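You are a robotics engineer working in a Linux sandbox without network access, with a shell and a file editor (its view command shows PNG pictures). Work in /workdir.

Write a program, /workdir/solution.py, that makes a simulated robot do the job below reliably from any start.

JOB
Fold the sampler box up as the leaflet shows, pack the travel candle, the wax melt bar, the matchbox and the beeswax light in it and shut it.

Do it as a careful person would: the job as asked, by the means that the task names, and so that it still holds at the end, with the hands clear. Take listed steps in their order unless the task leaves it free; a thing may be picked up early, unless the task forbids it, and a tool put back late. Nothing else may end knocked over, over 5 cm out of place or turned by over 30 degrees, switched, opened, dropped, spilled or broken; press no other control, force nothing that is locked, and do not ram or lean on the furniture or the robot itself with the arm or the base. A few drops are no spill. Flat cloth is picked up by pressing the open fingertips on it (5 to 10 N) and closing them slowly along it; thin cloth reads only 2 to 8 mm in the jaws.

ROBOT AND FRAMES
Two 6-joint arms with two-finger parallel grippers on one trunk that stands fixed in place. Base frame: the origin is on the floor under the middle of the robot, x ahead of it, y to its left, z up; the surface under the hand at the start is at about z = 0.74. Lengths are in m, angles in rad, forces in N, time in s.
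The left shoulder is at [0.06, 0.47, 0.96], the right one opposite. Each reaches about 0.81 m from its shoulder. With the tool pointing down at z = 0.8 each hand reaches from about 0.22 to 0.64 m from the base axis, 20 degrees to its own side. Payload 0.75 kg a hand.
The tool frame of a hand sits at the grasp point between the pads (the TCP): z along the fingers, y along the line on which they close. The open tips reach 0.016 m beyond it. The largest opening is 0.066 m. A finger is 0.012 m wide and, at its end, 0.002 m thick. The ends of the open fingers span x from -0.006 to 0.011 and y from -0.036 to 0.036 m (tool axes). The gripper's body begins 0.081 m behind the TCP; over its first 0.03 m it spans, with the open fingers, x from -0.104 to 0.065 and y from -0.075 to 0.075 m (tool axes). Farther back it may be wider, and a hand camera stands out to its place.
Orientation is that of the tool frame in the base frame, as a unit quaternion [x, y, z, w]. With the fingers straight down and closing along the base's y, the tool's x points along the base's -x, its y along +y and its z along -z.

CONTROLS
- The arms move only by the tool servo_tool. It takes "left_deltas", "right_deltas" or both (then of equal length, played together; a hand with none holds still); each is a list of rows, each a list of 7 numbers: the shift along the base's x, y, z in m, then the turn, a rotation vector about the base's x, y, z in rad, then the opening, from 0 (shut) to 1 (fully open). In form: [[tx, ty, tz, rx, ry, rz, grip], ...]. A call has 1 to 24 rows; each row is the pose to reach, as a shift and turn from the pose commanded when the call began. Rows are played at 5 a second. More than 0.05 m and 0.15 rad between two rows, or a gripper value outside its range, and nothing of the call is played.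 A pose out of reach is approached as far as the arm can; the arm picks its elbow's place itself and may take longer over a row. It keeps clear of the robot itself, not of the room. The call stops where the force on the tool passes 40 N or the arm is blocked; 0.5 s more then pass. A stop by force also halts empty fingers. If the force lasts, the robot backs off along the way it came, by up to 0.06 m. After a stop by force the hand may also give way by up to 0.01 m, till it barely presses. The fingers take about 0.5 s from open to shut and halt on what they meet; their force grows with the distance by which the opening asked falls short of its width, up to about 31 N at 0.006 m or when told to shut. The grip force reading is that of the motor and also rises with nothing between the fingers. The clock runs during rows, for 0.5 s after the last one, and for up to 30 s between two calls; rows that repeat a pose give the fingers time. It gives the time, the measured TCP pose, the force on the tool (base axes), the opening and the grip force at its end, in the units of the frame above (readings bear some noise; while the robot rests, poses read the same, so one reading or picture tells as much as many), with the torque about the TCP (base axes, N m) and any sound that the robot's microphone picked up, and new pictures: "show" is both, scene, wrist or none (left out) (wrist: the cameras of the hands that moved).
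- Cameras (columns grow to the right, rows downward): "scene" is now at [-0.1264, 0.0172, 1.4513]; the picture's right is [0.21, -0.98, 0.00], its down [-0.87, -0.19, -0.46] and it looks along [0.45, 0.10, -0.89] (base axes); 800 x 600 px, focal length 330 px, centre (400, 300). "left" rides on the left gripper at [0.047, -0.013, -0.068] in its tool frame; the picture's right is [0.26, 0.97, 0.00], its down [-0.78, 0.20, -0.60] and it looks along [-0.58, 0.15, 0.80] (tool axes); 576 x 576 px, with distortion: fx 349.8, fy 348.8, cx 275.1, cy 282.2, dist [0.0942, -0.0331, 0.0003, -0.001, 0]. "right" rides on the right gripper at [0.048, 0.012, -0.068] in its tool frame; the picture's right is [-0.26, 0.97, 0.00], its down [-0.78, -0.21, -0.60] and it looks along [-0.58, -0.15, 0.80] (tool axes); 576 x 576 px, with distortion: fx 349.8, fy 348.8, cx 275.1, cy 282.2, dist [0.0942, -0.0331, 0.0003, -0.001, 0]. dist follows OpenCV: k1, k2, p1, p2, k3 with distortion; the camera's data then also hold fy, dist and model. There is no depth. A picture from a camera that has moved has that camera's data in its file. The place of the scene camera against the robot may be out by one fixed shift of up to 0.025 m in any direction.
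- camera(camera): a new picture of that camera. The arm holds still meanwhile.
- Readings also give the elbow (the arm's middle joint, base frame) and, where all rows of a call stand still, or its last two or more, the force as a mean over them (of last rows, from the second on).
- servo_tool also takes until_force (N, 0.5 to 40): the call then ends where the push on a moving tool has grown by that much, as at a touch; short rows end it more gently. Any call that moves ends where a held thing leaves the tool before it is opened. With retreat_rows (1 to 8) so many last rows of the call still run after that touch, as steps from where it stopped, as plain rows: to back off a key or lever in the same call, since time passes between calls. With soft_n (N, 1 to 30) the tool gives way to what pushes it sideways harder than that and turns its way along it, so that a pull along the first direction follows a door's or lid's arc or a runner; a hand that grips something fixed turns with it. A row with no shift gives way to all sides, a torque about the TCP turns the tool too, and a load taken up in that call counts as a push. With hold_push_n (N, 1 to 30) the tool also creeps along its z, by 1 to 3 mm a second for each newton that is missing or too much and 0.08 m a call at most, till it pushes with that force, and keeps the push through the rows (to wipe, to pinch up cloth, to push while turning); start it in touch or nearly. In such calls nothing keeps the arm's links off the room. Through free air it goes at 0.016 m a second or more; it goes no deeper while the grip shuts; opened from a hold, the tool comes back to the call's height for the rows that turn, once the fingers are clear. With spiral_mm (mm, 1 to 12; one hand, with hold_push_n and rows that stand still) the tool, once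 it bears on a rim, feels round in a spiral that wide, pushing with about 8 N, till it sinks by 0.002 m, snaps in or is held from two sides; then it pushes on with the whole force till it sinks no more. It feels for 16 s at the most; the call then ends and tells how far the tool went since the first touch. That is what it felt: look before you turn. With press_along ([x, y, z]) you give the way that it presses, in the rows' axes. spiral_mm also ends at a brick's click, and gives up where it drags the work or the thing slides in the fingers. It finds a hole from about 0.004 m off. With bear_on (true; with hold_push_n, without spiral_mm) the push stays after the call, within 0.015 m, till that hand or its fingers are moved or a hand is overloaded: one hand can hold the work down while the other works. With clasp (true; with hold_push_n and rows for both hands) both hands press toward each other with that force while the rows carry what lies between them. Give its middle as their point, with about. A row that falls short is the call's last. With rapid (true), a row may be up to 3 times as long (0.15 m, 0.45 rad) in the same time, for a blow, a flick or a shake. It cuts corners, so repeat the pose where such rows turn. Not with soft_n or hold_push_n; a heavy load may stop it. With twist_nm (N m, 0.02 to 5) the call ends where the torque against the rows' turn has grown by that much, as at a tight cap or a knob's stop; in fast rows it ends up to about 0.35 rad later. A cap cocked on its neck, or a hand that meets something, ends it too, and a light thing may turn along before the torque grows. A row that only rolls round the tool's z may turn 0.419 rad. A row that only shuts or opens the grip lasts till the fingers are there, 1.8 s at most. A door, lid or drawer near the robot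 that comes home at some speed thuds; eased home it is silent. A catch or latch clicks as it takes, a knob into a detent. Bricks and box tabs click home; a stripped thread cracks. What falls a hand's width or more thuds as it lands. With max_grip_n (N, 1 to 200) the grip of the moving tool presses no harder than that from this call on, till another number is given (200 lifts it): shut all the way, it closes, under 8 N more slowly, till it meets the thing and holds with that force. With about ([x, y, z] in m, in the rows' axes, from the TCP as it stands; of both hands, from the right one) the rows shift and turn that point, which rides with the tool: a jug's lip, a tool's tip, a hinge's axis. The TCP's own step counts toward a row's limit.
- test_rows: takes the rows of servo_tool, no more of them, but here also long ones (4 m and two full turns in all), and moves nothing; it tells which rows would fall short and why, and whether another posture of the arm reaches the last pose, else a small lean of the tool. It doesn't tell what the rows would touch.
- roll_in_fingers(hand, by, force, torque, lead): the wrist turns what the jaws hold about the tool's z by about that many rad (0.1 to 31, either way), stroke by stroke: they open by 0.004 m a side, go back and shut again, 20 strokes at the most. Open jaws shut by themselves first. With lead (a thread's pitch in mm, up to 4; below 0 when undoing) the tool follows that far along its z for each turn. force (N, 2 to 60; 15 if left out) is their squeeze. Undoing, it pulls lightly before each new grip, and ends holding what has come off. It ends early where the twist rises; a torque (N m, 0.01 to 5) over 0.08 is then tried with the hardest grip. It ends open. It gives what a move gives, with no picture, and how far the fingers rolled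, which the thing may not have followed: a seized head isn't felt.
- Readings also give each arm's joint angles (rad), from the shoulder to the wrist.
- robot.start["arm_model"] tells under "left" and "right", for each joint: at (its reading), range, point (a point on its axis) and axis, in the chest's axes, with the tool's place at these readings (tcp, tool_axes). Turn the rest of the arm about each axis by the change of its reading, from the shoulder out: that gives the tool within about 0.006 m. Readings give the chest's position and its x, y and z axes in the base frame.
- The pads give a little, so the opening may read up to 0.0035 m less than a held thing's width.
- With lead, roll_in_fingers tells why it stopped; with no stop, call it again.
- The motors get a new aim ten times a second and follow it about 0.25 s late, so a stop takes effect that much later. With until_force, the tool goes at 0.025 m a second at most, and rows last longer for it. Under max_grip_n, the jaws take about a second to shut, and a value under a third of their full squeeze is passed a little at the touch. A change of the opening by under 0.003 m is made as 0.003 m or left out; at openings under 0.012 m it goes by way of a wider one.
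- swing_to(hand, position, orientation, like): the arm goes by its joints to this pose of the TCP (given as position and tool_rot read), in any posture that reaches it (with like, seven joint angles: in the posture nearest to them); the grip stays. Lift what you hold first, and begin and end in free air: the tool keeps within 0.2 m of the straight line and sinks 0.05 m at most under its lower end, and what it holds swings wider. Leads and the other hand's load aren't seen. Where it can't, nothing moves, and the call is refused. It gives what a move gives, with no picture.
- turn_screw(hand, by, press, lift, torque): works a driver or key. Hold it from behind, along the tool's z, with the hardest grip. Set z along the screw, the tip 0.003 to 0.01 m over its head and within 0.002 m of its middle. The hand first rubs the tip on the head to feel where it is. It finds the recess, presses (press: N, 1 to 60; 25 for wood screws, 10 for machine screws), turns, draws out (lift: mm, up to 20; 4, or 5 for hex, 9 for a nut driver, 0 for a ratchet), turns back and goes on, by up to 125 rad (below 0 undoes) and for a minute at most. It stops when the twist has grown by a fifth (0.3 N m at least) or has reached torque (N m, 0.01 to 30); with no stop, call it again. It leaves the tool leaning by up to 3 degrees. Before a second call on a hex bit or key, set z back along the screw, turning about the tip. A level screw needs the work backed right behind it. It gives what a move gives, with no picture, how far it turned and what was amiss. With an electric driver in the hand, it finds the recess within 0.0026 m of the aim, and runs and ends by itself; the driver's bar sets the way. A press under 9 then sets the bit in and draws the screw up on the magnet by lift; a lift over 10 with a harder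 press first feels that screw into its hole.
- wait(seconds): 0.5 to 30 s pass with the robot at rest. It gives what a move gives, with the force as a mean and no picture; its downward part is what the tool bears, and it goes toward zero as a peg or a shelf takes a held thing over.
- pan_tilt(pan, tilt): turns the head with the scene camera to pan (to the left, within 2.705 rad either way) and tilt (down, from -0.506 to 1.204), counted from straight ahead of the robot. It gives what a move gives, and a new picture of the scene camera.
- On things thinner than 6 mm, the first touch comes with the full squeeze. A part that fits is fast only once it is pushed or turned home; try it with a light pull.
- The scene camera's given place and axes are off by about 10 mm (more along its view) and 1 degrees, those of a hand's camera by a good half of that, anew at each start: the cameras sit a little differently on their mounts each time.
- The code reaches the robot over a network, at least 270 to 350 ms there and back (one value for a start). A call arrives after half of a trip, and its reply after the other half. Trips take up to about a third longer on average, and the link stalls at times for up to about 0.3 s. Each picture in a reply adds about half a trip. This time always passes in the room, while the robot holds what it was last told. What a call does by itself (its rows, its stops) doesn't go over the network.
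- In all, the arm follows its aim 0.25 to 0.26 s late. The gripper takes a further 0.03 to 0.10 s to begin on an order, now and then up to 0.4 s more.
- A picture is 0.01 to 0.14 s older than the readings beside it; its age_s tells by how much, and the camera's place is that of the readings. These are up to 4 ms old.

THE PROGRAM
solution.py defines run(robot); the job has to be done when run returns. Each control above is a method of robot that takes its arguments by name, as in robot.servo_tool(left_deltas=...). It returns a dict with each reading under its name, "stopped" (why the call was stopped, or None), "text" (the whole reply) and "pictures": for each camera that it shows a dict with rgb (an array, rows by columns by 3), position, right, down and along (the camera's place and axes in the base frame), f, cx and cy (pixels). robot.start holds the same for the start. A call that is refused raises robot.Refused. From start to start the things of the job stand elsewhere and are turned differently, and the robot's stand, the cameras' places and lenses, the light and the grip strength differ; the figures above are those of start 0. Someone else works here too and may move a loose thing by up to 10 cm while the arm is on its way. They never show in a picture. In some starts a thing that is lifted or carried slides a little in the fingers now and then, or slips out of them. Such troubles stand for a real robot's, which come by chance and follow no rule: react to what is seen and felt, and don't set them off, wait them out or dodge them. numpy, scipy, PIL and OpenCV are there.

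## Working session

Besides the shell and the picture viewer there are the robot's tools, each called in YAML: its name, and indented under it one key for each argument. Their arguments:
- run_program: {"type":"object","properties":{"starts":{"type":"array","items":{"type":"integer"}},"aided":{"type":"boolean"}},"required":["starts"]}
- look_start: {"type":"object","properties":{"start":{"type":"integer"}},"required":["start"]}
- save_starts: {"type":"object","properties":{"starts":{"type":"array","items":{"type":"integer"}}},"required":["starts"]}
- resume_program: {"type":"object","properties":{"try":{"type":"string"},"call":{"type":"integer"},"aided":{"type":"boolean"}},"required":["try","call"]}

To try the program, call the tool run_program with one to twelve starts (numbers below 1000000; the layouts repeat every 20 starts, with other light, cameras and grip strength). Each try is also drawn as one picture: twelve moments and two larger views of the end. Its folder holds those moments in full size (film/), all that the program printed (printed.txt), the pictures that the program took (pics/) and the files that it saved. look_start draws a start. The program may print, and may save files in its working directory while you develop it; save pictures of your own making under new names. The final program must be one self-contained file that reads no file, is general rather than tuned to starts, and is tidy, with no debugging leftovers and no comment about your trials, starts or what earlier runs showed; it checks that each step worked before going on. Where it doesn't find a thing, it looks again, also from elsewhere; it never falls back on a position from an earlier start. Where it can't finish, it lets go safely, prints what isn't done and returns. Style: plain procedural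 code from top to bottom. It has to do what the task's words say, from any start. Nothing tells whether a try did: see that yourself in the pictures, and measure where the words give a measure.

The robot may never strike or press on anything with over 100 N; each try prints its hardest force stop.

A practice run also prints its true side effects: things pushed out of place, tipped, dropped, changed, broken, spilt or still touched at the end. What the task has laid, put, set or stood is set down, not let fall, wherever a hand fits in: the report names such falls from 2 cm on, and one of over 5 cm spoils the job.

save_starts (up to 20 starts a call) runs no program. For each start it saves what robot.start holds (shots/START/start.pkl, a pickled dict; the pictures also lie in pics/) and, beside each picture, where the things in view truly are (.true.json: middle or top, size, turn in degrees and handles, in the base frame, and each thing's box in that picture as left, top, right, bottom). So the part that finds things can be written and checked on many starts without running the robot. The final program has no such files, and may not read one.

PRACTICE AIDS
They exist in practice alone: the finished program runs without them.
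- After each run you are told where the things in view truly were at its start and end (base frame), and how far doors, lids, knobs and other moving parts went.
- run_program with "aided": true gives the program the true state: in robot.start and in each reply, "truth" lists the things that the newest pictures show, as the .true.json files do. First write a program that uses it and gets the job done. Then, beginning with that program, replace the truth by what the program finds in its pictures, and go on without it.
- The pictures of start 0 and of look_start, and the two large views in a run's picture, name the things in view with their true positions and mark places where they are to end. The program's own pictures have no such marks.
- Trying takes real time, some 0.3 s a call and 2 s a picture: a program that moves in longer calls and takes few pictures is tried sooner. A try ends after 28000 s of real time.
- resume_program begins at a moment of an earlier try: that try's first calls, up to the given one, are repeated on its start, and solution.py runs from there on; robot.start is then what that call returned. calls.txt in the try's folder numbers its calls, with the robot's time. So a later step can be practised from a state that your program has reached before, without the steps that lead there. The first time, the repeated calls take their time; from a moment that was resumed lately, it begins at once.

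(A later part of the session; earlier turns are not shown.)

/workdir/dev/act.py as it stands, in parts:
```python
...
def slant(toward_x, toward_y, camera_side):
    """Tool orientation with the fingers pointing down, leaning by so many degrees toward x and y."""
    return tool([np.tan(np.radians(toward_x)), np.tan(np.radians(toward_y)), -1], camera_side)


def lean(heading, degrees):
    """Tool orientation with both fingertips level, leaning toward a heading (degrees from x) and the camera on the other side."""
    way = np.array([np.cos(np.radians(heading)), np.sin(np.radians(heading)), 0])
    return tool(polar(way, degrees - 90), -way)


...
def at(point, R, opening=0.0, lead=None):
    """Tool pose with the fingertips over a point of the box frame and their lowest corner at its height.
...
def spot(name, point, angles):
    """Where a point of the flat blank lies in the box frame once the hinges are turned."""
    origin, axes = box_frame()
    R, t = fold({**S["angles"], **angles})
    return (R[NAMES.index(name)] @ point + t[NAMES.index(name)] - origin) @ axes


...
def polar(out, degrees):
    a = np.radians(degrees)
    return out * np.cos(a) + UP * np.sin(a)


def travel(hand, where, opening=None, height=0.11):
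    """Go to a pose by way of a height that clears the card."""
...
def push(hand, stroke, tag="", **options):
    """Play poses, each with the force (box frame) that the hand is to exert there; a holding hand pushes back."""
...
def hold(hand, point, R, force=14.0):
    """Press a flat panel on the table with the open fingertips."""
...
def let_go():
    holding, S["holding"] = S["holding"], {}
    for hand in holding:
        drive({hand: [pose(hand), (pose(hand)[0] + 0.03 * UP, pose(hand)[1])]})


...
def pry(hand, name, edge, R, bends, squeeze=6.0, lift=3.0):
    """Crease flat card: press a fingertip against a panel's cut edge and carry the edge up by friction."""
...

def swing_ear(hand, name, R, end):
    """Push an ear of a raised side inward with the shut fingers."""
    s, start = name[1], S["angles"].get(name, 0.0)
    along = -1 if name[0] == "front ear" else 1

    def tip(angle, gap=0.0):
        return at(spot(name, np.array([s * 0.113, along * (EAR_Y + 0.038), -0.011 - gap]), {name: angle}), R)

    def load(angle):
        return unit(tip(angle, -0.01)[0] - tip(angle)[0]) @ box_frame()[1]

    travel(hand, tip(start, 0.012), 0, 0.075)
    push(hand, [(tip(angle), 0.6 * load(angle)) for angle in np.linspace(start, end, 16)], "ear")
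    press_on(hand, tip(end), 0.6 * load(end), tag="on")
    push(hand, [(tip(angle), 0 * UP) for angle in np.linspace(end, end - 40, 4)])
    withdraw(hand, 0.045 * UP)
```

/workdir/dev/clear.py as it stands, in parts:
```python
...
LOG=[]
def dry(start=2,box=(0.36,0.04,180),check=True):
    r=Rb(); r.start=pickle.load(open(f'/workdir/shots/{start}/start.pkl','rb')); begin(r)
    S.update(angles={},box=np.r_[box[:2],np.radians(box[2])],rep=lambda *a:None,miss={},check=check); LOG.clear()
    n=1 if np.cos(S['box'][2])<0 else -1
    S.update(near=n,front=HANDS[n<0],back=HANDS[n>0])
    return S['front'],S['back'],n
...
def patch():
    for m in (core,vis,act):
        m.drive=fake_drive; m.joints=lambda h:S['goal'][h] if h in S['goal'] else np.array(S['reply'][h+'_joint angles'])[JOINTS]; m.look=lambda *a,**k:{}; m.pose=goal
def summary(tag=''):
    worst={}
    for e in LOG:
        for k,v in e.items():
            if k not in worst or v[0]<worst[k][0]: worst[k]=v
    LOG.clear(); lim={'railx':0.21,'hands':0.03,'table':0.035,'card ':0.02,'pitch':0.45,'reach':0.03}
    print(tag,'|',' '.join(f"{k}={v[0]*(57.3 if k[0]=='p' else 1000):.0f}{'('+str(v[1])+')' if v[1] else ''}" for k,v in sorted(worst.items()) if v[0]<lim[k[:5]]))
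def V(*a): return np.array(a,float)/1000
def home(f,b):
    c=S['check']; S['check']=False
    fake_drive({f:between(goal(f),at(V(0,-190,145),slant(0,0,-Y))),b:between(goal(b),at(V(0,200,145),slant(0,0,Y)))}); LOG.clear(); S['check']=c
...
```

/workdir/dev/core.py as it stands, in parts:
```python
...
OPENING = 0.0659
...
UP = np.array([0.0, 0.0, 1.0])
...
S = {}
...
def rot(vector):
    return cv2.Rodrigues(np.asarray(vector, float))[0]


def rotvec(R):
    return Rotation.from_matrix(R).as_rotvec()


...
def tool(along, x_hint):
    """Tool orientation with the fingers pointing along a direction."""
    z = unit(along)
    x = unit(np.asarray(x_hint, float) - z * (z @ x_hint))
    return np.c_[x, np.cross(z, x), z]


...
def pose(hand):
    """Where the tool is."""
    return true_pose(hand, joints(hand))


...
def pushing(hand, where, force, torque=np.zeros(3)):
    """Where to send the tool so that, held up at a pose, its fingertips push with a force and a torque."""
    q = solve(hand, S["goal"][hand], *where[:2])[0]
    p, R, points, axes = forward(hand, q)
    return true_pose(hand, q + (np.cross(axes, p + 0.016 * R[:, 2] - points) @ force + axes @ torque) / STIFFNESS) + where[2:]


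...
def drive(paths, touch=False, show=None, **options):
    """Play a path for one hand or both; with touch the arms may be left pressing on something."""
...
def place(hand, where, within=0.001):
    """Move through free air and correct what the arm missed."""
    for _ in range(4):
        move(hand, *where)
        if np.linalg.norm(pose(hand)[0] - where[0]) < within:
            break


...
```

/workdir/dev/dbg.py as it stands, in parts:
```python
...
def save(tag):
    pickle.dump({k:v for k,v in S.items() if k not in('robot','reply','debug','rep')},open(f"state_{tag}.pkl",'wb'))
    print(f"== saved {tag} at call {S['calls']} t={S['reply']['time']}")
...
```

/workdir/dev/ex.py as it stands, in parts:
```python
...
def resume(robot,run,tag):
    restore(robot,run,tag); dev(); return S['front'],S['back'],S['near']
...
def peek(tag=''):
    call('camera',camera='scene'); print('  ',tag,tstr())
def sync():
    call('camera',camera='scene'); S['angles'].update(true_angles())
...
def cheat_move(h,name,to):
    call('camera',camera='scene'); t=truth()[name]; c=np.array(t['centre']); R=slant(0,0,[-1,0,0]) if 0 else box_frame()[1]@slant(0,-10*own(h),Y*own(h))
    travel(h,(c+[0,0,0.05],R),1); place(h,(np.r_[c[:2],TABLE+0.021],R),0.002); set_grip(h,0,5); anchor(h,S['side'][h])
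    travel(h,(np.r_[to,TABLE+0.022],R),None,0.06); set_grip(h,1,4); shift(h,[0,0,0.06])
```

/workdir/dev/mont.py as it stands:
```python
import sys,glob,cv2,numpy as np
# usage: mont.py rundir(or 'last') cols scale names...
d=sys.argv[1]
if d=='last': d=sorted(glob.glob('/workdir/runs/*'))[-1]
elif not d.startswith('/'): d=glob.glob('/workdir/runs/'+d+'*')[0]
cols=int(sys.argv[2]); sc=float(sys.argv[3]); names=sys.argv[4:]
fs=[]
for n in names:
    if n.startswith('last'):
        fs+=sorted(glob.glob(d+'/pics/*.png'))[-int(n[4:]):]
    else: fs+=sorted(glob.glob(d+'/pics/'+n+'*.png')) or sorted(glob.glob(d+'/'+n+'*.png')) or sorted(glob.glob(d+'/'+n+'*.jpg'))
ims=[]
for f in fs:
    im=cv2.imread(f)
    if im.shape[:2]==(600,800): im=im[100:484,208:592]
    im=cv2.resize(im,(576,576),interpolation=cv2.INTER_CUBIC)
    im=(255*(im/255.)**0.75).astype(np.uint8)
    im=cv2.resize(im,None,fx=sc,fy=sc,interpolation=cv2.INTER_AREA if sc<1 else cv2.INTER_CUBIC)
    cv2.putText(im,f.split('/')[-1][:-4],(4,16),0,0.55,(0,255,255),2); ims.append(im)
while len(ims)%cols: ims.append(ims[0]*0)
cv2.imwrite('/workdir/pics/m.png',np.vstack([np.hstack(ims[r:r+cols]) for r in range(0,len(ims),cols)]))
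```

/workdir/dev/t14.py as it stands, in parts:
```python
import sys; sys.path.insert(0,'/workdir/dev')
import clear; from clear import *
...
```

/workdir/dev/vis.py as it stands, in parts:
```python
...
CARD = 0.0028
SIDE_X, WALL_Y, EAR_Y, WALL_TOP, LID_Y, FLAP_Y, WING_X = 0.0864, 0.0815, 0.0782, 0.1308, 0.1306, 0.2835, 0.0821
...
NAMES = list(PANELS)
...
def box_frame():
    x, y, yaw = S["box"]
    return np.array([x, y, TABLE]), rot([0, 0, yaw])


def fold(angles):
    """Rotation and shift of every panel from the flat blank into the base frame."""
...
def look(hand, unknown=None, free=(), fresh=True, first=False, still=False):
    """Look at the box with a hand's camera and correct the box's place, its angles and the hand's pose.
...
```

resume_program:
  try: "031_start2"
  call: 101
  aided: true

```text
start 2: the program ran to its end; ended at 319 s after 78 calls; force stops 1, the hardest at 40 N; side effects: none; picture: runs/032_start2/film.png
truly, at the start (base frame, m): sampler box middle [0.409, 0.002, 0.741], turned -174.0 degrees; travel candle middle [0.472, -0.392, 0.75], turned -117.0 degrees; sampler box inside top [0.409, 0.0, 0.743], turned -174.0 degrees; wax melt bar middle [0.298, -0.356, 0.749], turned -61.0 degrees; matchbox middle [0.671, -0.171, 0.748], turned 128.0 degrees; beeswax light middle [0.515, 0.232, 0.749], turned 166.0 degrees; sampler box right side middle [0.299, -0.009, 0.741], turned to 0.0 degrees (shut 90.0, open 0.0); sampler box front wall middle [0.398, 0.108, 0.741], turned to -0.0 degrees (shut 90.0, open 0.0); sampler box right front ear middle [0.288, 0.098, 0.741], turned to -0.0 degrees (shut 90.0, open 0.0); sampler box right lid wing middle [0.33, -0.218, 0.741], turned to 0.0 degrees (shut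 90.0, open 0.0); sampler box wall top middle [0.396, 0.135, 0.741], turned to -0.0 degrees (shut 90.0, open 0.0); sampler box lid middle [0.43, -0.204, 0.741], turned to 0.0 degrees (shut 90.0, open 0.0); sampler box inner wall middle [0.393, 0.163, 0.741], turned to 0.0 degrees (shut 90.0, open 0.0); sampler box right back ear middle [0.31, -0.114, 0.741], turned to 0.0 degrees (shut 90.0, open 0.0); sampler box back wall middle [0.42, -0.104, 0.741], turned to -0.0 degrees (shut 90.0, open 0.0); sampler box lid flap middle [0.44, -0.3, 0.741], turned to 0.0 degrees (shut 90.0, open 0.0)
truly, at the end (base frame, m): sampler box middle [0.429, 0.035, 0.742], turned 180.0 degrees; travel candle middle [0.472, -0.392, 0.75], turned -117.0 degrees; sampler box inside top [0.429, 0.034, 0.743], turned 180.0 degrees; wax melt bar middle [0.298, -0.356, 0.749], turned -61.0 degrees; matchbox middle [0.671, -0.171, 0.748], turned 128.0 degrees; beeswax light middle [0.419, 0.42, 0.749], turned 166.0 degrees; sampler box lid middle [0.428, -0.172, 0.741], turned to 0.0 degrees (shut 90.0, open 0.0); sampler box right back ear middle [0.336, -0.07, 0.765], turned to -1.3 degrees (shut 90.0, open 0.0); sampler box back wall middle [0.429, -0.071, 0.742], turned to 0.1 degrees (shut 90.0, open 0.0); sampler box right lid wing middle [0.327, -0.174, 0.742], turned to 0.6 degrees (shut 90.0, open 0.0); sampler box inner wall middle [0.431, 0.197, 0.742], turned to 1.3 degrees (shut 90.0, open 0.0); sampler box left back ear middle [0.521, -0.071, 0.765], turned to -1.2 degrees (shut 90.0, open 0.0); sampler box left lid wing middle [0.529, -0.176, 0.742], turned to 0.6 degrees (shut 90.0, open 0.0); sampler box lid flap middle [0.427, -0.268, 0.742], turned to 0.8 degrees (shut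 90.0, open 0.0); sampler box wall top middle [0.43, 0.169, 0.742], turned to 1.0 degrees (shut 90.0, open 0.0); sampler box right front ear middle [0.343, 0.143, 0.767], turned to 10.0 degrees (shut 90.0, open 0.0)
truly, parts that move: sampler box right side turns from 90 (shut) to 0 (open) degrees: 0 at the start, 0 to 135.5 on the way, 77.1 at the end; sampler box front wall turns from 90 (shut) to 0 (open) degrees: -0 at the start, -8.9 to 0.6 on the way, -0.9 at the end; sampler box right front ear turns from 90 (shut) to 0 (open) degrees: -0 at the start, -2.1 to 23.9 on the way, 10 at the end; sampler box right lid wing turns from 90 (shut) to 0 (open) degrees: 0 at the start, 0 to 0.6 on the way, 0.6 at the end; sampler box wall top turns from 90 (shut) to 0 (open) degrees: -0 at the start, -0 to 3.8 on the way, 1 at the end; sampler box lid turns from 90 (shut) to 0 (open) degrees: 0 at the start, -0.2 to 0.5 on the way, 0 at the end; sampler box inner wall turns from 90 (shut) to 0 (open) degrees: 0 at the start, 0 to 1.9 on the way, 1.3 at the end; sampler box right back ear turns from 90 (shut) to 0 (open) degrees: 0 at the start, -2.1 to 0.1 on the way, -1.3 at the end
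.1) d=(-4.7 4.6 0.3) side-=5[52, 52] TRUE side+=77 side-=5 box=(419 70 0) 180
#138 pried l tip=(-49.4 -10.9 52.8) miss=(-4.8 -3.4 0.5) F=(-14 8 -4) w=66.0  TRUE side+=77 side-=98 box=(419 70 0) -180
#138 pried r tip=(28.3 35.3 8.1) miss=(-3.9 -16.4 35.3) F=(-2 -4 25) w=66.0  
#141 look l 0.95 rot=(0.0 0.0 -0.2) d=(0.6 0.1 0.2) side-=49[45, 52] TRUE side+=77 side-=50 box=(419 70 0) -180
#146 swept l tip=(-62.7 -9.2 39.0) miss=(-5.6 0.4 10.4) F=(-9 5 -0) w=0.0  TRUE side+=77 side-=128 box=(418 70 0) -180
#146 swept r tip=(28.7 34.9 8.1) miss=(-5.0 -15.5 35.5) F=(2 1 26) w=65.3  
#147 on l tip=(-58.9 -11.4 33.2) miss=(-4.1 0.6 9.3) F=(-3 0 7) w=0.0  TRUE side+=77 side-=137 fear-=-4 bear-=-4 box=(418 70 0) -180
#147 on r tip=(28.7 35.0 8.1) miss=(-2.7 -16.9 35.5) F=(3 4 24) w=65.6  
#148 on l tip=(-58.3 -11.3 32.1) miss=(-3.0 1.2 8.7) F=(-4 1 7) w=0.0  TRUE side+=77 side-=138 fear-=-8 bear-=-8 box=(418 70 0) -180
#148 on r tip=(28.7 34.9 8.1) miss=(-4.5 -15.9 35.5) F=(-2 -3 24) w=65.6  
   sides TRUE  box=(418 70 0) -180
== saved a at call 154 t=272.2
#156 look r 0.96 rot=(0.2 -0.4 -0.7) d=(-0.6 0.3 -3.1)  TRUE side-=77 box=(418 70 0) -180
#163 ear l tip=(-68.8 -52.6 37.4) miss=(-2.1 -3.3 2.7) F=(5 -6 1) w=0.0  TRUE side-=119 box=(415 69 1) -179
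#163 ear r tip=(0.8 153.4 4.5) miss=(-10.3 -9.6 24.1) F=(-8 -7 20) w=64.9  
#164 on l tip=(-66.0 -49.9 35.6) miss=(-4.1 -5.0 2.0) F=(-4 -1 2) w=0.0  TRUE side-=124 box=(415 69 1) -179
#164 on r tip=(1.0 153.5 4.5) miss=(-9.2 -8.2 22.9) F=(-8 -5 21) w=64.9  
   ear TRUE side-=77 box=(414 69 1) -179
stopped: stopped in row 17 (left hand): the force on the tool passed its limit at 40 N (the readings are from after the stop); the commanded pose is now the measured one
#170 ear l tip=(52.3 -74.2 33.8) miss=(3.8 0.2 0.4) F=(-1 -1 1) w=0.0  TRUE front=-9 top=4 back=2 side+=112 fear+=24 bear+=-2 box=(435 53 4) 176 tilt=2
#170 ear r tip=(-5.7 166.4 4.5) miss=(-8.2 -10.4 23.8) F=(1 2 7) w=65.6  
#171 on l tip=(69.0 -57.3 30.5) miss=(-7.3 -16.5 -4.5) F=(7 -24 9) w=0.0  TRUE front=-4 inner=2 side+=111 fear+=13 box=(427 41 2) -179 tilt=1
#171 on r tip=(-8.8 165.5 4.8) miss=(-13.2 3.8 20.4) F=(-0 12 19) w=65.6  
#172 on l tip=(77.4 -46.2 31.7) miss=(0.9 -10.6 -6.6) F=(7 -14 1) w=0.0  TRUE front=-5 back=2 side+=114 fear+=13 box=(421 35 3) -176 tilt=2
#172 on r tip=(-9.5 162.0 4.8) miss=(-18.0 6.1 19.2) F=(-0 12 15) w=66.0  
   ear TRUE side+=77 fear+=10 box=(429 35 1) 180
== saved b at call 179 t=319.1
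== saved z at call 179 t=319.1
```

```bash
cd /workdir; head -12 runs/032_start2/printed.txt | cut -c1-190; tail -8 runs/032_start2/printed.txt >/dev/null; python3 dev/mont.py last 3 0.8 last12; ls runs/032_start2/pics | tail -22 | tr '\n' ' '
```

```text
#115 look r 0.76 rot=(-0.0 0.4 -0.1) d=(0.6 -2.9 3.0)  TRUE side+=77 box=(415 75 1) 180
#122 look l 1.00 rot=(0.4 -0.1 1.2) d=(-0.0 8.8 0.5) side-=1[52, 52] TRUE side+=77 box=(415 75 0) -180
#128 pried l tip=(-76.2 2.6 32.3) miss=(-3.4 -1.0 2.1) F=(-8 5 -4) w=66.0  TRUE side+=77 side-=5 box=(419 71 0) 180
#128 pried r tip=(23.6 39.4 8.1) miss=(14.3 -25.5 33.0) F=(12 1 23) w=66.0  
#131 look l 1.00 rot=(0.0 -0.0 0.1) d=(-4.7 4.6 0.3) side-=5[52, 52] TRUE side+=77 side-=5 box=(419 70 0) 180
#138 pried l tip=(-49.4 -10.9 52.8) miss=(-4.8 -3.4 0.5) F=(-14 8 -4) w=66.0  TRUE side+=77 side-=98 box=(419 70 0) -180
#138 pried r tip=(28.3 35.3 8.1) miss=(-3.9 -16.4 35.3) F=(-2 -4 25) w=66.0  
#141 look l 0.95 rot=(0.0 0.0 -0.2) d=(0.6 0.1 0.2) side-=49[45, 52] TRUE side+=77 side-=50 box=(419 70 0) -180
#146 swept l tip=(-62.7 -9.2 39.0) miss=(-5.6 0.4 10.4) F=(-9 5 -0) w=0.0  TRUE side+=77 side-=128 box=(418 70 0) -180
#146 swept r tip=(28.7 34.9 8.1) miss=(-5.0 -15.5 35.5) F=(2 1 26) w=65.3  
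#147 on l tip=(-58.9 -11.4 33.2) miss=(-4.1 0.6 9.3) F=(-3 0 7) w=0.0  TRUE side+=77 side-=137 fear-=-4 bear-=-4 box=(418 70 0) -180
#147 on r tip=(28.7 35.0 8.1) miss=(-2.7 -16.9 35.5) F=(3 4 24) w=65.6  
201_right.json 201_right.png 204_scene.json 204_scene.png 205_scene.json 205_scene.png 207_left.json 207_left.png 207_right.json 207_right.png 208_left.json 208_left.png 208_right.json 208_right.png 209_left.json 209_left.png 209_right.json 209_right.png 212_scene.json 212_scene.png 213_scene.json 213_scene.png 
```

View /workdir/pics/m.png

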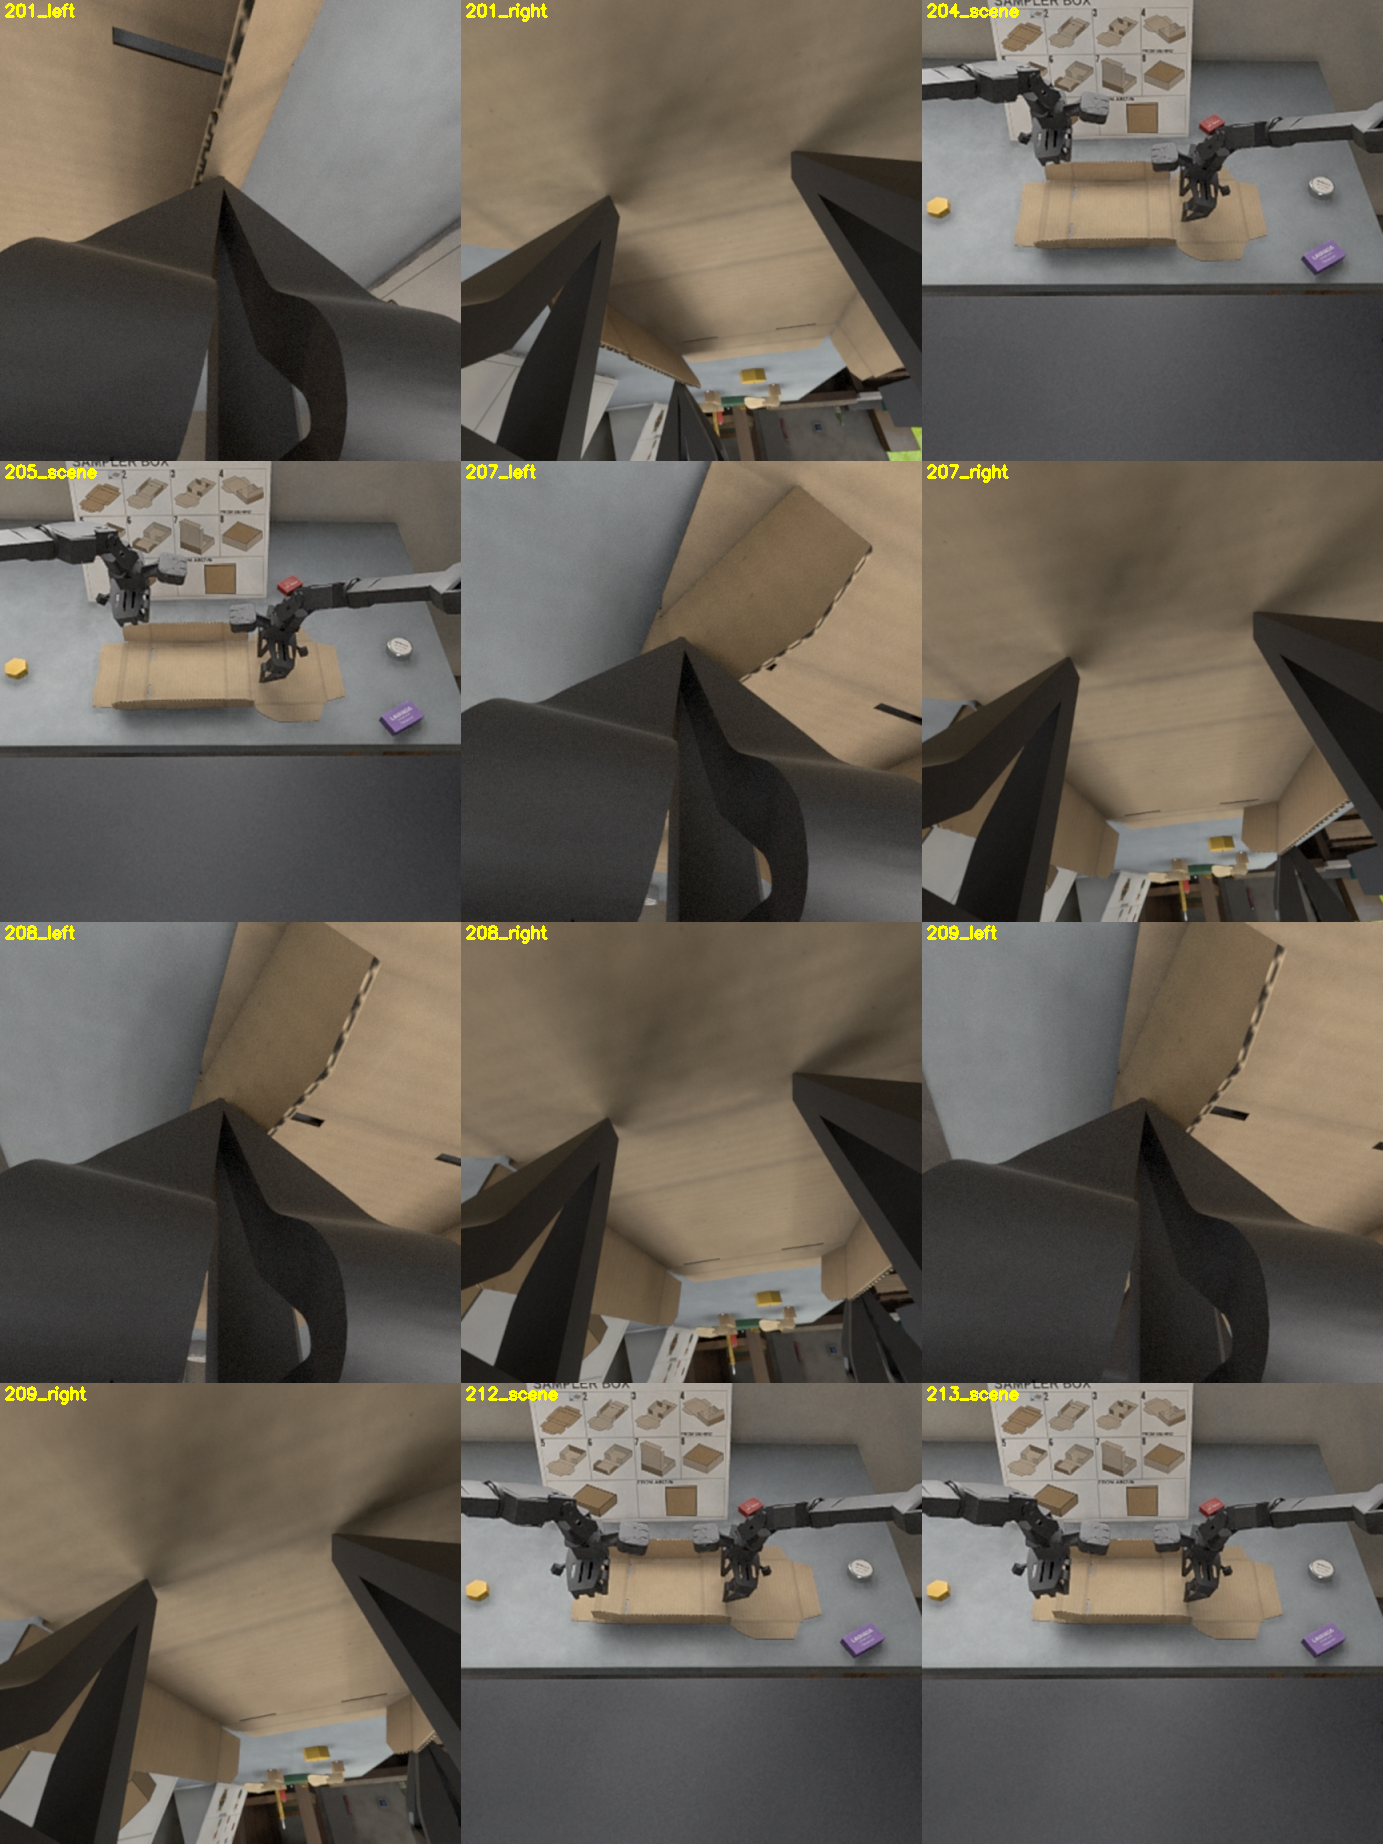

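```bash
cd /workdir; python3 - <<'E'
s=open('dev/act.py').read()
i=s.index('def swing_ear(')
s=s[:i]+'''def swing_ear(hand, name, end, flip=1, side=87.0, gap=0.007):
    """Take an ear of a raised side loosely between the fingers and turn it inward about its hinge."""
    s, start = name[1], S["angles"].get(name, 0.0)
    along = -1 if name[0] == "front ear" else 1

    def fork(angle, wall, height=0.0):
        R, t = [part[NAMES.index(name)] for part in fold({**S["angles"], name: angle, ("side", s): wall})]
        return R @ [s * (0.126 + height), along * (EAR_Y + 0.04), CARD / 2] + t, tool(-s * R[:, 0], flip * along * R[:, 1])

    rest, narrow = S["angles"]["side", s], gap / OPENING
    travel(hand, fork(start, rest, 0.035), 0.4, 0.085)
    place(hand, fork(start, rest, 0.03), 0.0015)
    drive({hand: [fork(start, rest, 0.015), fork(start, rest), fork(start, rest) + (narrow,), fork(start, side), fork(start, side)]}, touch=True)
    for part in np.array_split(np.linspace(start, end, 21), 3):
        push(hand, [(fork(angle, side), 0 * UP) for angle in part], "ear")
    back = 0.6 * end - 5
    push(hand, [(fork(angle, side), 0 * UP) for angle in np.linspace(end, back, 6)])
    drive({hand: [fork(back, rest) + (0.3,), fork(back, rest, 0.025), fork(back, rest, 0.05)]})


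def drag(hand, point, R, target, force=6.0):
    """Slide the blank under the open fingertips to a place on the table."""
    travel(hand, at(point + 0.05 * UP, R, 1), 1)
    place(hand, at(point + 0.004 * UP, R, 1))
    push(hand, [(at(point, R, 1), 0 * UP), (at(point, R, 1), -force * UP), (at(point, R, 1), -force * UP)])
    (p0, R0), start = pose(hand), S["box"].copy()
    lever = p0[:2] - start[:2]
    change = np.r_[target[:2] - start[:2], (target[2] - start[2] + np.pi) % (2 * np.pi) - np.pi]
    sent = np.zeros(3)
    for _ in range(4):
        path = []
        for k in np.linspace(0, 1, 3 + int(np.abs(change * [1, 1, 0.2]).max() / 0.012))[1:]:
            S["box"] = start + sent + k * change
            path.append(pushing(hand, at(point, R, 1), -force * UP))
        sent = sent + change
        drive({hand: path}, touch=True)
        p1, R1 = pose(hand)
        yaw = rotvec(R1 @ R0.T)[2]
        S["box"] = np.r_[p1[:2] - rot([0, 0, yaw])[:2, :2] @ lever, start[2] + yaw]
        change = np.r_[target[:2] - S["box"][:2], (target[2] - S["box"][2] + np.pi) % (2 * np.pi) - np.pi]
        if np.abs(change * [1, 1, 0.2]).max() < 0.005:
            break
    drive({hand: [pose(hand), (pose(hand)[0] + 0.03 * UP, pose(hand)[1])]})
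'''
open('dev/act.py','w').write(s)
E
cat >> dev/clear.py <<'E'
def own(h): return 1 if h==S['back'] else -1
def park(*hands,z=130):
    for h in hands: act.travel(h,at(V(0,220*own(h),z),slant(0,-10*own(h),Y*own(h))),1)
def T(tag,fn):
    keep={k:dict(S[k]) for k in('goal','command','side','grip')}
    try: fn(); summary(tag)
    except Failed as e: print(tag,e); LOG.clear(); S.update(keep)
E
cat > dev/t15.py <<'E'
import sys; sys.path.insert(0,'/workdir/dev')
import clear; from clear import *
clear.patch(); from act import *; import act
act.press_on=lambda *a,**k:None
for box in ((0.375,0.0,180),):
    f,b,n=dry(2,box); home(f,b); print(S['arm'][f]['range'])
    S['angles']={('side',n):77,('side',-n):77}
    T('hold',lambda:hold(b,V(0,200,2.8),lean(-90,20)))
    for s in (-n,n):
      for flip in (1,-1):
        T(f'fear {s} {flip}',lambda:swing_ear(f,('front ear',s),155,flip)); T('park',lambda:park(f))
    let_go(); park(b,f); LOG.clear()
    T('hold',lambda:hold(f,V(0,-160,2.8),lean(90,20)))
    for s in (-n,n):
      for flip in (1,-1):
        T(f'bear {s} {flip}',lambda:swing_ear(b,('back ear',s),155,flip)); T('park',lambda:park(b))
E
python3 dev/t15.py
```

```text
[[-3.01433  3.01433]
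 [-1.77514  1.18173]
 [ 0.07491  3.06669]
 [-3.01433  3.01433]
 [-1.7926   2.15911]
 [-3.01433  3.01433]]
hold | 
fear -1 1 | reach l=23
park | reach l=23
fear -1 -1 the left hand cannot reach [0.44  0.156 0.848]
park | 
fear 1 1 | railx l=176
park | 
fear 1 -1 | railx l=176
park | 
hold | 
bear -1 1 | reach r=23
park | reach r=23
bear -1 -1 the right hand cannot reach [ 0.44  -0.156  0.848]
park | 
bear 1 1 | railx r=176
park | 
bear 1 -1 | hands=11(d405/d405) railx r=176
park | 
```

```bash
cd /workdir; cat > solution.py <<'E'
import sys; sys.path.insert(0,'/workdir/dev')
from ex import *
@guarded
def run(robot):
    f,b,n=resume(robot,'032','a'); S['quiet']=('in',)
    S['angles']={('side',1):77,('side',-1):77}
    cheat_move(b,'wax melt bar',(0.37,-0.43)); park(b); look(b)
    drag(b,V(0,180,2.8),lean(-90,15),np.array([0.385,0.0,np.pi])); print('believed',S['box']); peek('dragged')
    hold(b,V(0,200,2.8),lean(-90,20)); park(f); look(f); save('a')
    for s in (-n,n):
        swing_ear(f,('front ear',s),150); park(f); sync(); peek('ear'); look(f)
    save('b')
E
```

```text
(no output)
```

resume_program:
  try: "032_start2"
  call: 154
  aided: true

```text
start 2: the program ran to its end; ended at 376 s after 57 calls; force stops 1, the hardest at 46 N; side effects: sampler lid is still touched; picture: runs/033_start2/film.png
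truly, at the start (base frame, m): sampler box middle [0.409, 0.002, 0.741], turned -174.0 degrees; travel candle middle [0.472, -0.392, 0.75], turned -117.0 degrees; sampler box inside top [0.409, 0.0, 0.743], turned -174.0 degrees; wax melt bar middle [0.298, -0.356, 0.749], turned -61.0 degrees; matchbox middle [0.671, -0.171, 0.748], turned 128.0 degrees; beeswax light middle [0.515, 0.232, 0.749], turned 166.0 degrees; sampler box right side middle [0.299, -0.009, 0.741], turned to 0.0 degrees (shut 90.0, open 0.0); sampler box front wall middle [0.398, 0.108, 0.741], turned to -0.0 degrees (shut 90.0, open 0.0); sampler box right front ear middle [0.288, 0.098, 0.741], turned to -0.0 degrees (shut 90.0, open 0.0); sampler box right lid wing middle [0.33, -0.218, 0.741], turned to 0.0 degrees (shut 90.0, open 0.0); sampler box wall top middle [0.396, 0.135, 0.741], turned to -0.0 degrees (shut 90.0, open 0.0); sampler box lid middle [0.43, -0.204, 0.741], turned to 0.0 degrees (shut 90.0, open 0.0); sampler box inner wall middle [0.393, 0.163, 0.741], turned to 0.0 degrees (shut 90.0, open 0.0); sampler box right back ear middle [0.31, -0.114, 0.741], turned to 0.0 degrees (shut 90.0, open 0.0); sampler box back wall middle [0.42, -0.104, 0.741], turned to -0.0 degrees (shut 90.0, open 0.0); sampler box lid flap middle [0.44, -0.3, 0.741], turned to 0.0 degrees (shut 90.0, open 0.0)
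truly, at the end (base frame, m): sampler box middle [0.397, 0.012, 0.742], turned 178.0 degrees; travel candle middle [0.472, -0.392, 0.75], turned -117.0 degrees; sampler box inside top [0.397, 0.011, 0.743], turned 178.0 degrees; wax melt bar middle [0.365, -0.427, 0.749], turned -88.0 degrees; matchbox middle [0.671, -0.171, 0.748], turned 128.0 degrees; beeswax light middle [0.419, 0.42, 0.749], turned 166.0 degrees; sampler box lid middle [0.391, -0.195, 0.741], turned to 0.0 degrees (shut 90.0, open 0.0); sampler box back wall middle [0.394, -0.094, 0.741], turned to -0.1 degrees (shut 90.0, open 0.0); sampler box lid flap middle [0.389, -0.291, 0.742], turned to 0.3 degrees (shut 90.0, open 0.0); sampler box left lid wing middle [0.492, -0.201, 0.742], turned to 0.3 degrees (shut 90.0, open 0.0); sampler box right lid wing middle [0.291, -0.195, 0.742], turned to 0.2 degrees (shut 90.0, open 0.0); sampler box left back ear middle [0.488, -0.096, 0.765], turned to -0.9 degrees (shut 90.0, open 0.0); sampler box right back ear middle [0.3, -0.091, 0.765], turned to -1.1 degrees (shut 90.0, open 0.0); sampler box inner wall middle [0.402, 0.174, 0.742], turned to 0.2 degrees (shut 90.0, open 0.0); sampler box wall top middle [0.401, 0.146, 0.742], turned to -0.0 degrees (shut 90.0, open 0.0); sampler box front wall middle [0.4, 0.118, 0.742], turned to 0.0 degrees (shut 90.0, open 0.0)
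truly, parts that move: sampler box right side turns from 90 (shut) to 0 (open) degrees: 0 at the start, 0 to 85.3 on the way, 73.5 at the end; sampler box front wall turns from 90 (shut) to 0 (open) degrees: -0 at the start, -0.2 to 0.6 on the way, 0 at the end; sampler box right front ear turns from 90 (shut) to 0 (open) degrees: -0 at the start, -1.2 to 141.9 on the way, 75.4 at the end; sampler box right lid wing turns from 90 (shut) to 0 (open) degrees: 0 at the start, 0 to 0.2 on the way, 0.2 at the end; sampler box wall top turns from 90 (shut) to 0 (open) degrees: -0 at the start, -0 to -0 on the way, -0 at the end; sampler box lid turns from 90 (shut) to 0 (open) degrees: 0 at the start, -0.2 to 0.1 on the way, 0 at the end; sampler box inner wall turns from 90 (shut) to 0 (open) degrees: 0 at the start, 0 to 0.2 on the way, 0.2 at the end; sampler box right back ear turns from 90 (shut) to 0 (open) degrees: 0 at the start, -1.2 to 0 on the way, -1.1 at the end
stopped: stopped in row 2 (right hand): the force on the tool passed its limit at 46 N (the readings are from after the stop); the commanded pose is now the measured one
#164 look r 0.93 rot=(0.2 -0.3 -0.5) d=(-0.5 -0.6 -2.9)  TRUE  box=(418 70 0) -180
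believed [ 3.86701195e-01  1.11643391e-03 -3.14405622e+00]
   dragged TRUE side+=77 box=(399 15 1) 178
#175 look r 0.96 rot=(0.0 -0.2 1.1) d=(-5.6 -11.8 -0.4)  TRUE  box=(399 15 1) 178
#182 look l 0.90 rot=(-0.7 -0.0 0.2) d=(-1.2 -0.4 -2.1)  TRUE  box=(399 14 1) 178
== saved a at call 182 t=315.9
#189 ear l tip=(-57.4 -108.8 29.9) miss=(-0.0 -0.3 3.4) F=(-7 5 -3) w=6.1  TRUE side-=85 fear-=45 box=(398 13 1) 178
#189 ear r tip=(1.1 202.3 4.1) miss=(-8.2 -8.4 15.7) F=(-5 -6 17) w=65.3  
#190 ear l tip=(-43.7 -75.6 29.9) miss=(1.3 -2.9 2.7) F=(7 -8 1) w=6.1  TRUE side-=85 fear-=92 box=(398 13 1) 178
#190 ear r tip=(1.2 202.4 4.1) miss=(-8.1 -8.3 15.7) F=(-6 -6 17) w=65.3  
#191 ear l tip=(-64.3 -40.9 28.1) miss=(1.8 0.2 2.0) F=(12 -10 0) w=6.1  TRUE side-=79 fear-=142 box=(398 13 1) 178
#191 ear r tip=(1.3 202.5 4.1) miss=(-8.0 -8.2 15.7) F=(-5 -5 18) w=65.3  
   ear TRUE  box=(397 13 1) 178
#197 look l 0.77 rot=(-0.1 -0.0 0.1) d=(0.1 0.5 -1.3)  TRUE  box=(397 13 1) 178
#203 ear l tip=(57.4 -109.4 29.1) miss=(0.0 -0.8 2.5) F=(6 -5 1) w=8.2  TRUE side+=85 fear+=41 box=(397 12 1) 178
#203 ear r tip=(0.6 202.4 4.3) miss=(-7.8 -7.9 15.9) F=(-4 -4 17) w=65.3  
#204 ear l tip=(44.3 -73.4 28.6) miss=(-0.9 -0.8 1.4) F=(4 -7 1) w=8.2  TRUE side+=85 fear+=94 box=(397 12 1) 178
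#204 ear r tip=(0.6 202.4 4.3) miss=(-7.8 -7.9 15.9) F=(-4 -5 18) w=65.3  
#205 ear l tip=(64.4 -41.9 27.6) miss=(-1.5 -0.5 1.6) F=(5 -7 1) w=8.2  TRUE side+=77 fear+=142 box=(397 12 1) 178
#205 ear r tip=(0.7 202.5 4.3) miss=(-7.7 -7.8 15.9) F=(-5 -4 18) w=65.3  
   ear TRUE  box=(397 12 1) 178
#211 look l 0.64 rot=(-0.1 0.1 -0.1) d=(1.3 0.2 -1.0)  TRUE  box=(397 12 1) 178
== saved b at call 211 t=374.2
== saved z at call 211 t=374.2
```

```bash
cd /workdir; cat >> dev/act.py <<'E'


def roll_stroke(front, bend):
    """Pose and force of the hand whose leading finger pushes on the inner wall, its other one behind the front wall."""
    angles = {"front": front, "top": bend / 2, "inner": bend / 2}
    tip = spot("inner", np.array([0, -0.1736, 0]), angles)
    R = slant(0, min(25, 0.6 * (180 - bend)), S["near"] * X)
    way = np.sign(R[1, 1]) * R[:, 1]
    tip = tip - 0.0021 * way * np.interp(bend, (60, 120), (1, 0))
    width = np.clip((tip[1] + WALL_Y + CARD / 2) / way[1], 0.006, 0.046) if bend > 90 else 0.046
    origin, axes = box_frame()
    p = tip - way * width / 2 - R @ [0.003, 0, 0.016]
    return (origin + axes @ p, axes @ R, width / OPENING), polar(-Y, front + bend + 90)
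E
cat > dev/t15.py <<'E'
import sys; sys.path.insert(0,'/workdir/dev')
import clear; from clear import *
clear.patch(); from act import *; import act
act.press_on=lambda *a,**k:None
for hp,hl in (((0,20),(-90,20)),((0,40),(-90,20)),((0,35),(-90,28)),((10,30),(-70,25)),((10,30),(-110,25))):
    f,b,n=dry(2,(0.397,0.012,178)); home(f,b)
    S['angles']={('side',n):74,('side',-n):74,**{(e+' ear',s):75 for e in('front','back') for s in(1,-1)}}
    T('hold',lambda:hold(b,V(*hp,2.8),lean(*hl)))
    T('pry',lambda:pry(f,'inner',V(0,-185.8,0),slant(0,8,X*n),{'front':70}))
    T('roll',lambda:act.drive({f:[roll_stroke(a,0)[0] for a in range(40,91,10)]}))
    S['angles'].update(front=90,top=90,inner=90)
    T('roll',lambda:act.drive({f:[roll_stroke(90,a)[0] for a in range(0,181,10)]}))
E
python3 dev/t15.py
cat > solution.py <<'E'
import sys; sys.path.insert(0,'/workdir/dev')
from ex import *
@guarded
def run(robot):
    f,b,n=resume(robot,'033','b'); S['quiet']=('in','ear')
    S['angles'].update({('side',1):74,('side',-1):74,('front ear',1):75,('front ear',-1):75})
    let_go(); park(b); hold(f,V(0,-165,2.8),lean(90,20)); look(b)
    for s in (n,-n):
        swing_ear(b,('back ear',s),150); park(b); S['angles']['back ear',s]=75; look(b,free=[('back ear',s),('side',s)])
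    let_go(); park(f); peek('ears'); save('a')
    hold(b,V(0,30,2.8),lean(-90,24))
    park(f); look(f,free=[('front ear',1),('front ear',-1),('side',1),('side',-1)]); save('b')
    pry(f,'inner',V(0,-185.8,0),slant(0,8,X*n),{'front':70},4,1.5); park(f); sync(); peek('pried'); save('c')
E
```

```text
hold | card r=6(('back ear', -1)) hands=20(d405/d405)
pry | card r=6(('back ear', -1)) hands=1(finger/d405)
roll | card r=6(('back ear', -1)) hands=4(finger/d405)
roll | card r=6(('back ear', -1)) hands=0(rail/d405)
hold | card r=16(('back ear', -1)) hands=26(d405/d405)
pry | card r=12(('back ear', -1)) hands=5(finger/d405)
roll | card r=16(('back ear', -1)) hands=23(finger/d405)
roll | card r=16(('back ear', -1)) hands=1(rail/d405)
hold | card r=14(('back ear', -1))
pry | card r=9(('back ear', -1)) hands=23(finger/d405)
roll | card r=14(('back ear', -1))
roll | card r=14(('back ear', -1)) hands=3(rail/d405)
hold | card r=8(('back ear', -1)) hands=25(d405/d405)
pry | card r=8(('back ear', -1)) hands=7(finger/d405)
roll | card r=8(('back ear', -1)) hands=25(finger/d405)
roll | card r=8(('back ear', -1)) hands=1(rail/d405)
hold | card r=4(('back ear', 1)) hands=25(d405/d405) pitch r=25
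pry | card r=4(('back ear', 1)) hands=7(finger/d405) pitch r=26
roll | card r=4(('back ear', 1)) hands=24(finger/d405)
roll | card r=4(('back ear', 1)) hands=2(rail/d405)
```

resume_program:
  try: "033_start2"
  call: 211
  aided: true

```text
start 2: the program ran to its end; ended at 419 s after 23 calls; force stops 1, the hardest at 46 N; side effects: sampler inner is still touched; picture: runs/034_start2/film.png
truly, at the start (base frame, m): sampler box middle [0.409, 0.002, 0.741], turned -174.0 degrees; travel candle middle [0.472, -0.392, 0.75], turned -117.0 degrees; sampler box inside top [0.409, 0.0, 0.743], turned -174.0 degrees; wax melt bar middle [0.298, -0.356, 0.749], turned -61.0 degrees; matchbox middle [0.671, -0.171, 0.748], turned 128.0 degrees; beeswax light middle [0.515, 0.232, 0.749], turned 166.0 degrees; sampler box right side middle [0.299, -0.009, 0.741], turned to 0.0 degrees (shut 90.0, open 0.0); sampler box front wall middle [0.398, 0.108, 0.741], turned to -0.0 degrees (shut 90.0, open 0.0); sampler box right front ear middle [0.288, 0.098, 0.741], turned to -0.0 degrees (shut 90.0, open 0.0); sampler box right lid wing middle [0.33, -0.218, 0.741], turned to 0.0 degrees (shut 90.0, open 0.0); sampler box wall top middle [0.396, 0.135, 0.741], turned to -0.0 degrees (shut 90.0, open 0.0); sampler box lid middle [0.43, -0.204, 0.741], turned to 0.0 degrees (shut 90.0, open 0.0); sampler box inner wall middle [0.393, 0.163, 0.741], turned to 0.0 degrees (shut 90.0, open 0.0); sampler box right back ear middle [0.31, -0.114, 0.741], turned to 0.0 degrees (shut 90.0, open 0.0); sampler box back wall middle [0.42, -0.104, 0.741], turned to -0.0 degrees (shut 90.0, open 0.0); sampler box lid flap middle [0.44, -0.3, 0.741], turned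 to 0.0 degrees (shut 90.0, open 0.0)
truly, at the end (base frame, m): sampler box middle [0.397, 0.013, 0.742], turned 179.0 degrees; travel candle middle [0.472, -0.392, 0.75], turned -117.0 degrees; sampler box inside top [0.397, 0.011, 0.743], turned 179.0 degrees; wax melt bar middle [0.365, -0.427, 0.749], turned -88.0 degrees; matchbox middle [0.671, -0.171, 0.748], turned 128.0 degrees; beeswax light middle [0.419, 0.42, 0.749], turned 166.0 degrees; sampler box inner wall middle [0.401, 0.174, 0.741], turned to 0.3 degrees (shut 90.0, open 0.0); sampler box wall top middle [0.401, 0.147, 0.741], turned to -0.3 degrees (shut 90.0, open 0.0); sampler box front wall middle [0.4, 0.119, 0.742], turned to -0.0 degrees (shut 90.0, open 0.0); sampler box left front ear middle [0.465, 0.096, 0.773], turned to 75.3 degrees (shut 90.0, open 0.0); sampler box right front ear middle [0.334, 0.1, 0.773], turned to 75.3 degrees (shut 90.0, open 0.0); sampler box lid middle [0.392, -0.195, 0.742], turned to 0.0 degrees (shut 90.0, open 0.0); sampler box lid flap middle [0.389, -0.291, 0.742], turned to 0.3 degrees (shut 90.0, open 0.0); sampler box left lid wing middle [0.493, -0.2, 0.742], turned to 0.3 degrees (shut 90.0, open 0.0); sampler box right lid wing middle [0.291, -0.195, 0.742], turned to 0.2 degrees (shut 90.0, open 0.0); sampler box back wall middle [0.394, -0.094, 0.742], turned to -0.0 degrees (shut 90.0, open 0.0)
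truly, parts that move: sampler box right side turns from 90 (shut) to 0 (open) degrees: 0 at the start, 0 to 85.3 on the way, 75 at the end; sampler box front wall turns from 90 (shut) to 0 (open) degrees: -0 at the start, -0 to 0.2 on the way, -0 at the end; sampler box right front ear turns from 90 (shut) to 0 (open) degrees: -0 at the start, -1 to 141.9 on the way, 75.3 at the end; sampler box right lid wing turns from 90 (shut) to 0 (open) degrees: 0 at the start, 0 to 0.2 on the way, 0.2 at the end; sampler box wall top turns from 90 (shut) to 0 (open) degrees: -0 at the start, -0.3 to -0 on the way, -0.3 at the end; sampler box lid turns from 90 (shut) to 0 (open) degrees: 0 at the start, -0.2 to 0.1 on the way, 0 at the end; sampler box inner wall turns from 90 (shut) to 0 (open) degrees: 0 at the start, 0 to 0.4 on the way, 0.3 at the end; sampler box right back ear turns from 90 (shut) to 0 (open) degrees: 0 at the start, -1.2 to 141.2 on the way, 75.9 at the end
#215 look l 0.85 rot=(0.6 -0.2 0.1) d=(-1.0 1.0 4.0)  TRUE fear+=75 fear-=75 box=(397 12 1) 179
#221 look r 0.94 rot=(0.0 -0.2 -0.5) d=(-1.6 -0.9 0.4)  TRUE fear+=75 fear-=75 box=(397 12 1) 179
#234 look r 0.94 rot=(0.1 0.1 0.2) d=(0.0 -0.6 0.4) bear+=75[31, 40] side+=74[40, 40] TRUE fear+=75 fear-=75 box=(397 13 1) 179
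ERR Failed('the right hand cannot reach [ 0.502 -0.108  0.825]') ['run:9', 'swing_ear:162', 'travel:60', 'drive:195', 'schedule:179']
== saved z at call 234 t=418.5
```

```bash
cd /workdir; cat > solution.py <<'E'
import sys; sys.path.insert(0,'/workdir/dev')
from ex import *
@guarded
def run(robot):
    f,b,n=resume(robot,'034','z'); S['quiet']=('in','ear')
    let_go(); park(f)
    for k in range(3):
        drag(b,V(0,170,2.8),lean(-90,15),np.array([0.38,0.0,np.pi]),8); print('believed',S['box']); park(b); look(b)
        if np.abs(S['box'][:2]-[0.38,0]).max()<0.005: break
    hold(f,V(0,-165,2.8),lean(90,20)); look(b)
    for s in (-n,):
        swing_ear(b,('back ear',s),150); park(b); S['angles']['back ear',s]=75; look(b,free=[('back ear',s),('side',s)])
    let_go(); park(f); peek('ears'); save('a')
    hold(b,V(0,35,2.8),lean(-90,28))
    look(f,free=[('front ear',1),('front ear',-1),('side',1),('side',-1)]); save('b')
    pry(f,'inner',V(0,-185.8,0),slant(0,8,X*n),{'front':70},4,1.5); park(f); sync(); peek('pried'); save('c')
E
```

```text
(no output)
```

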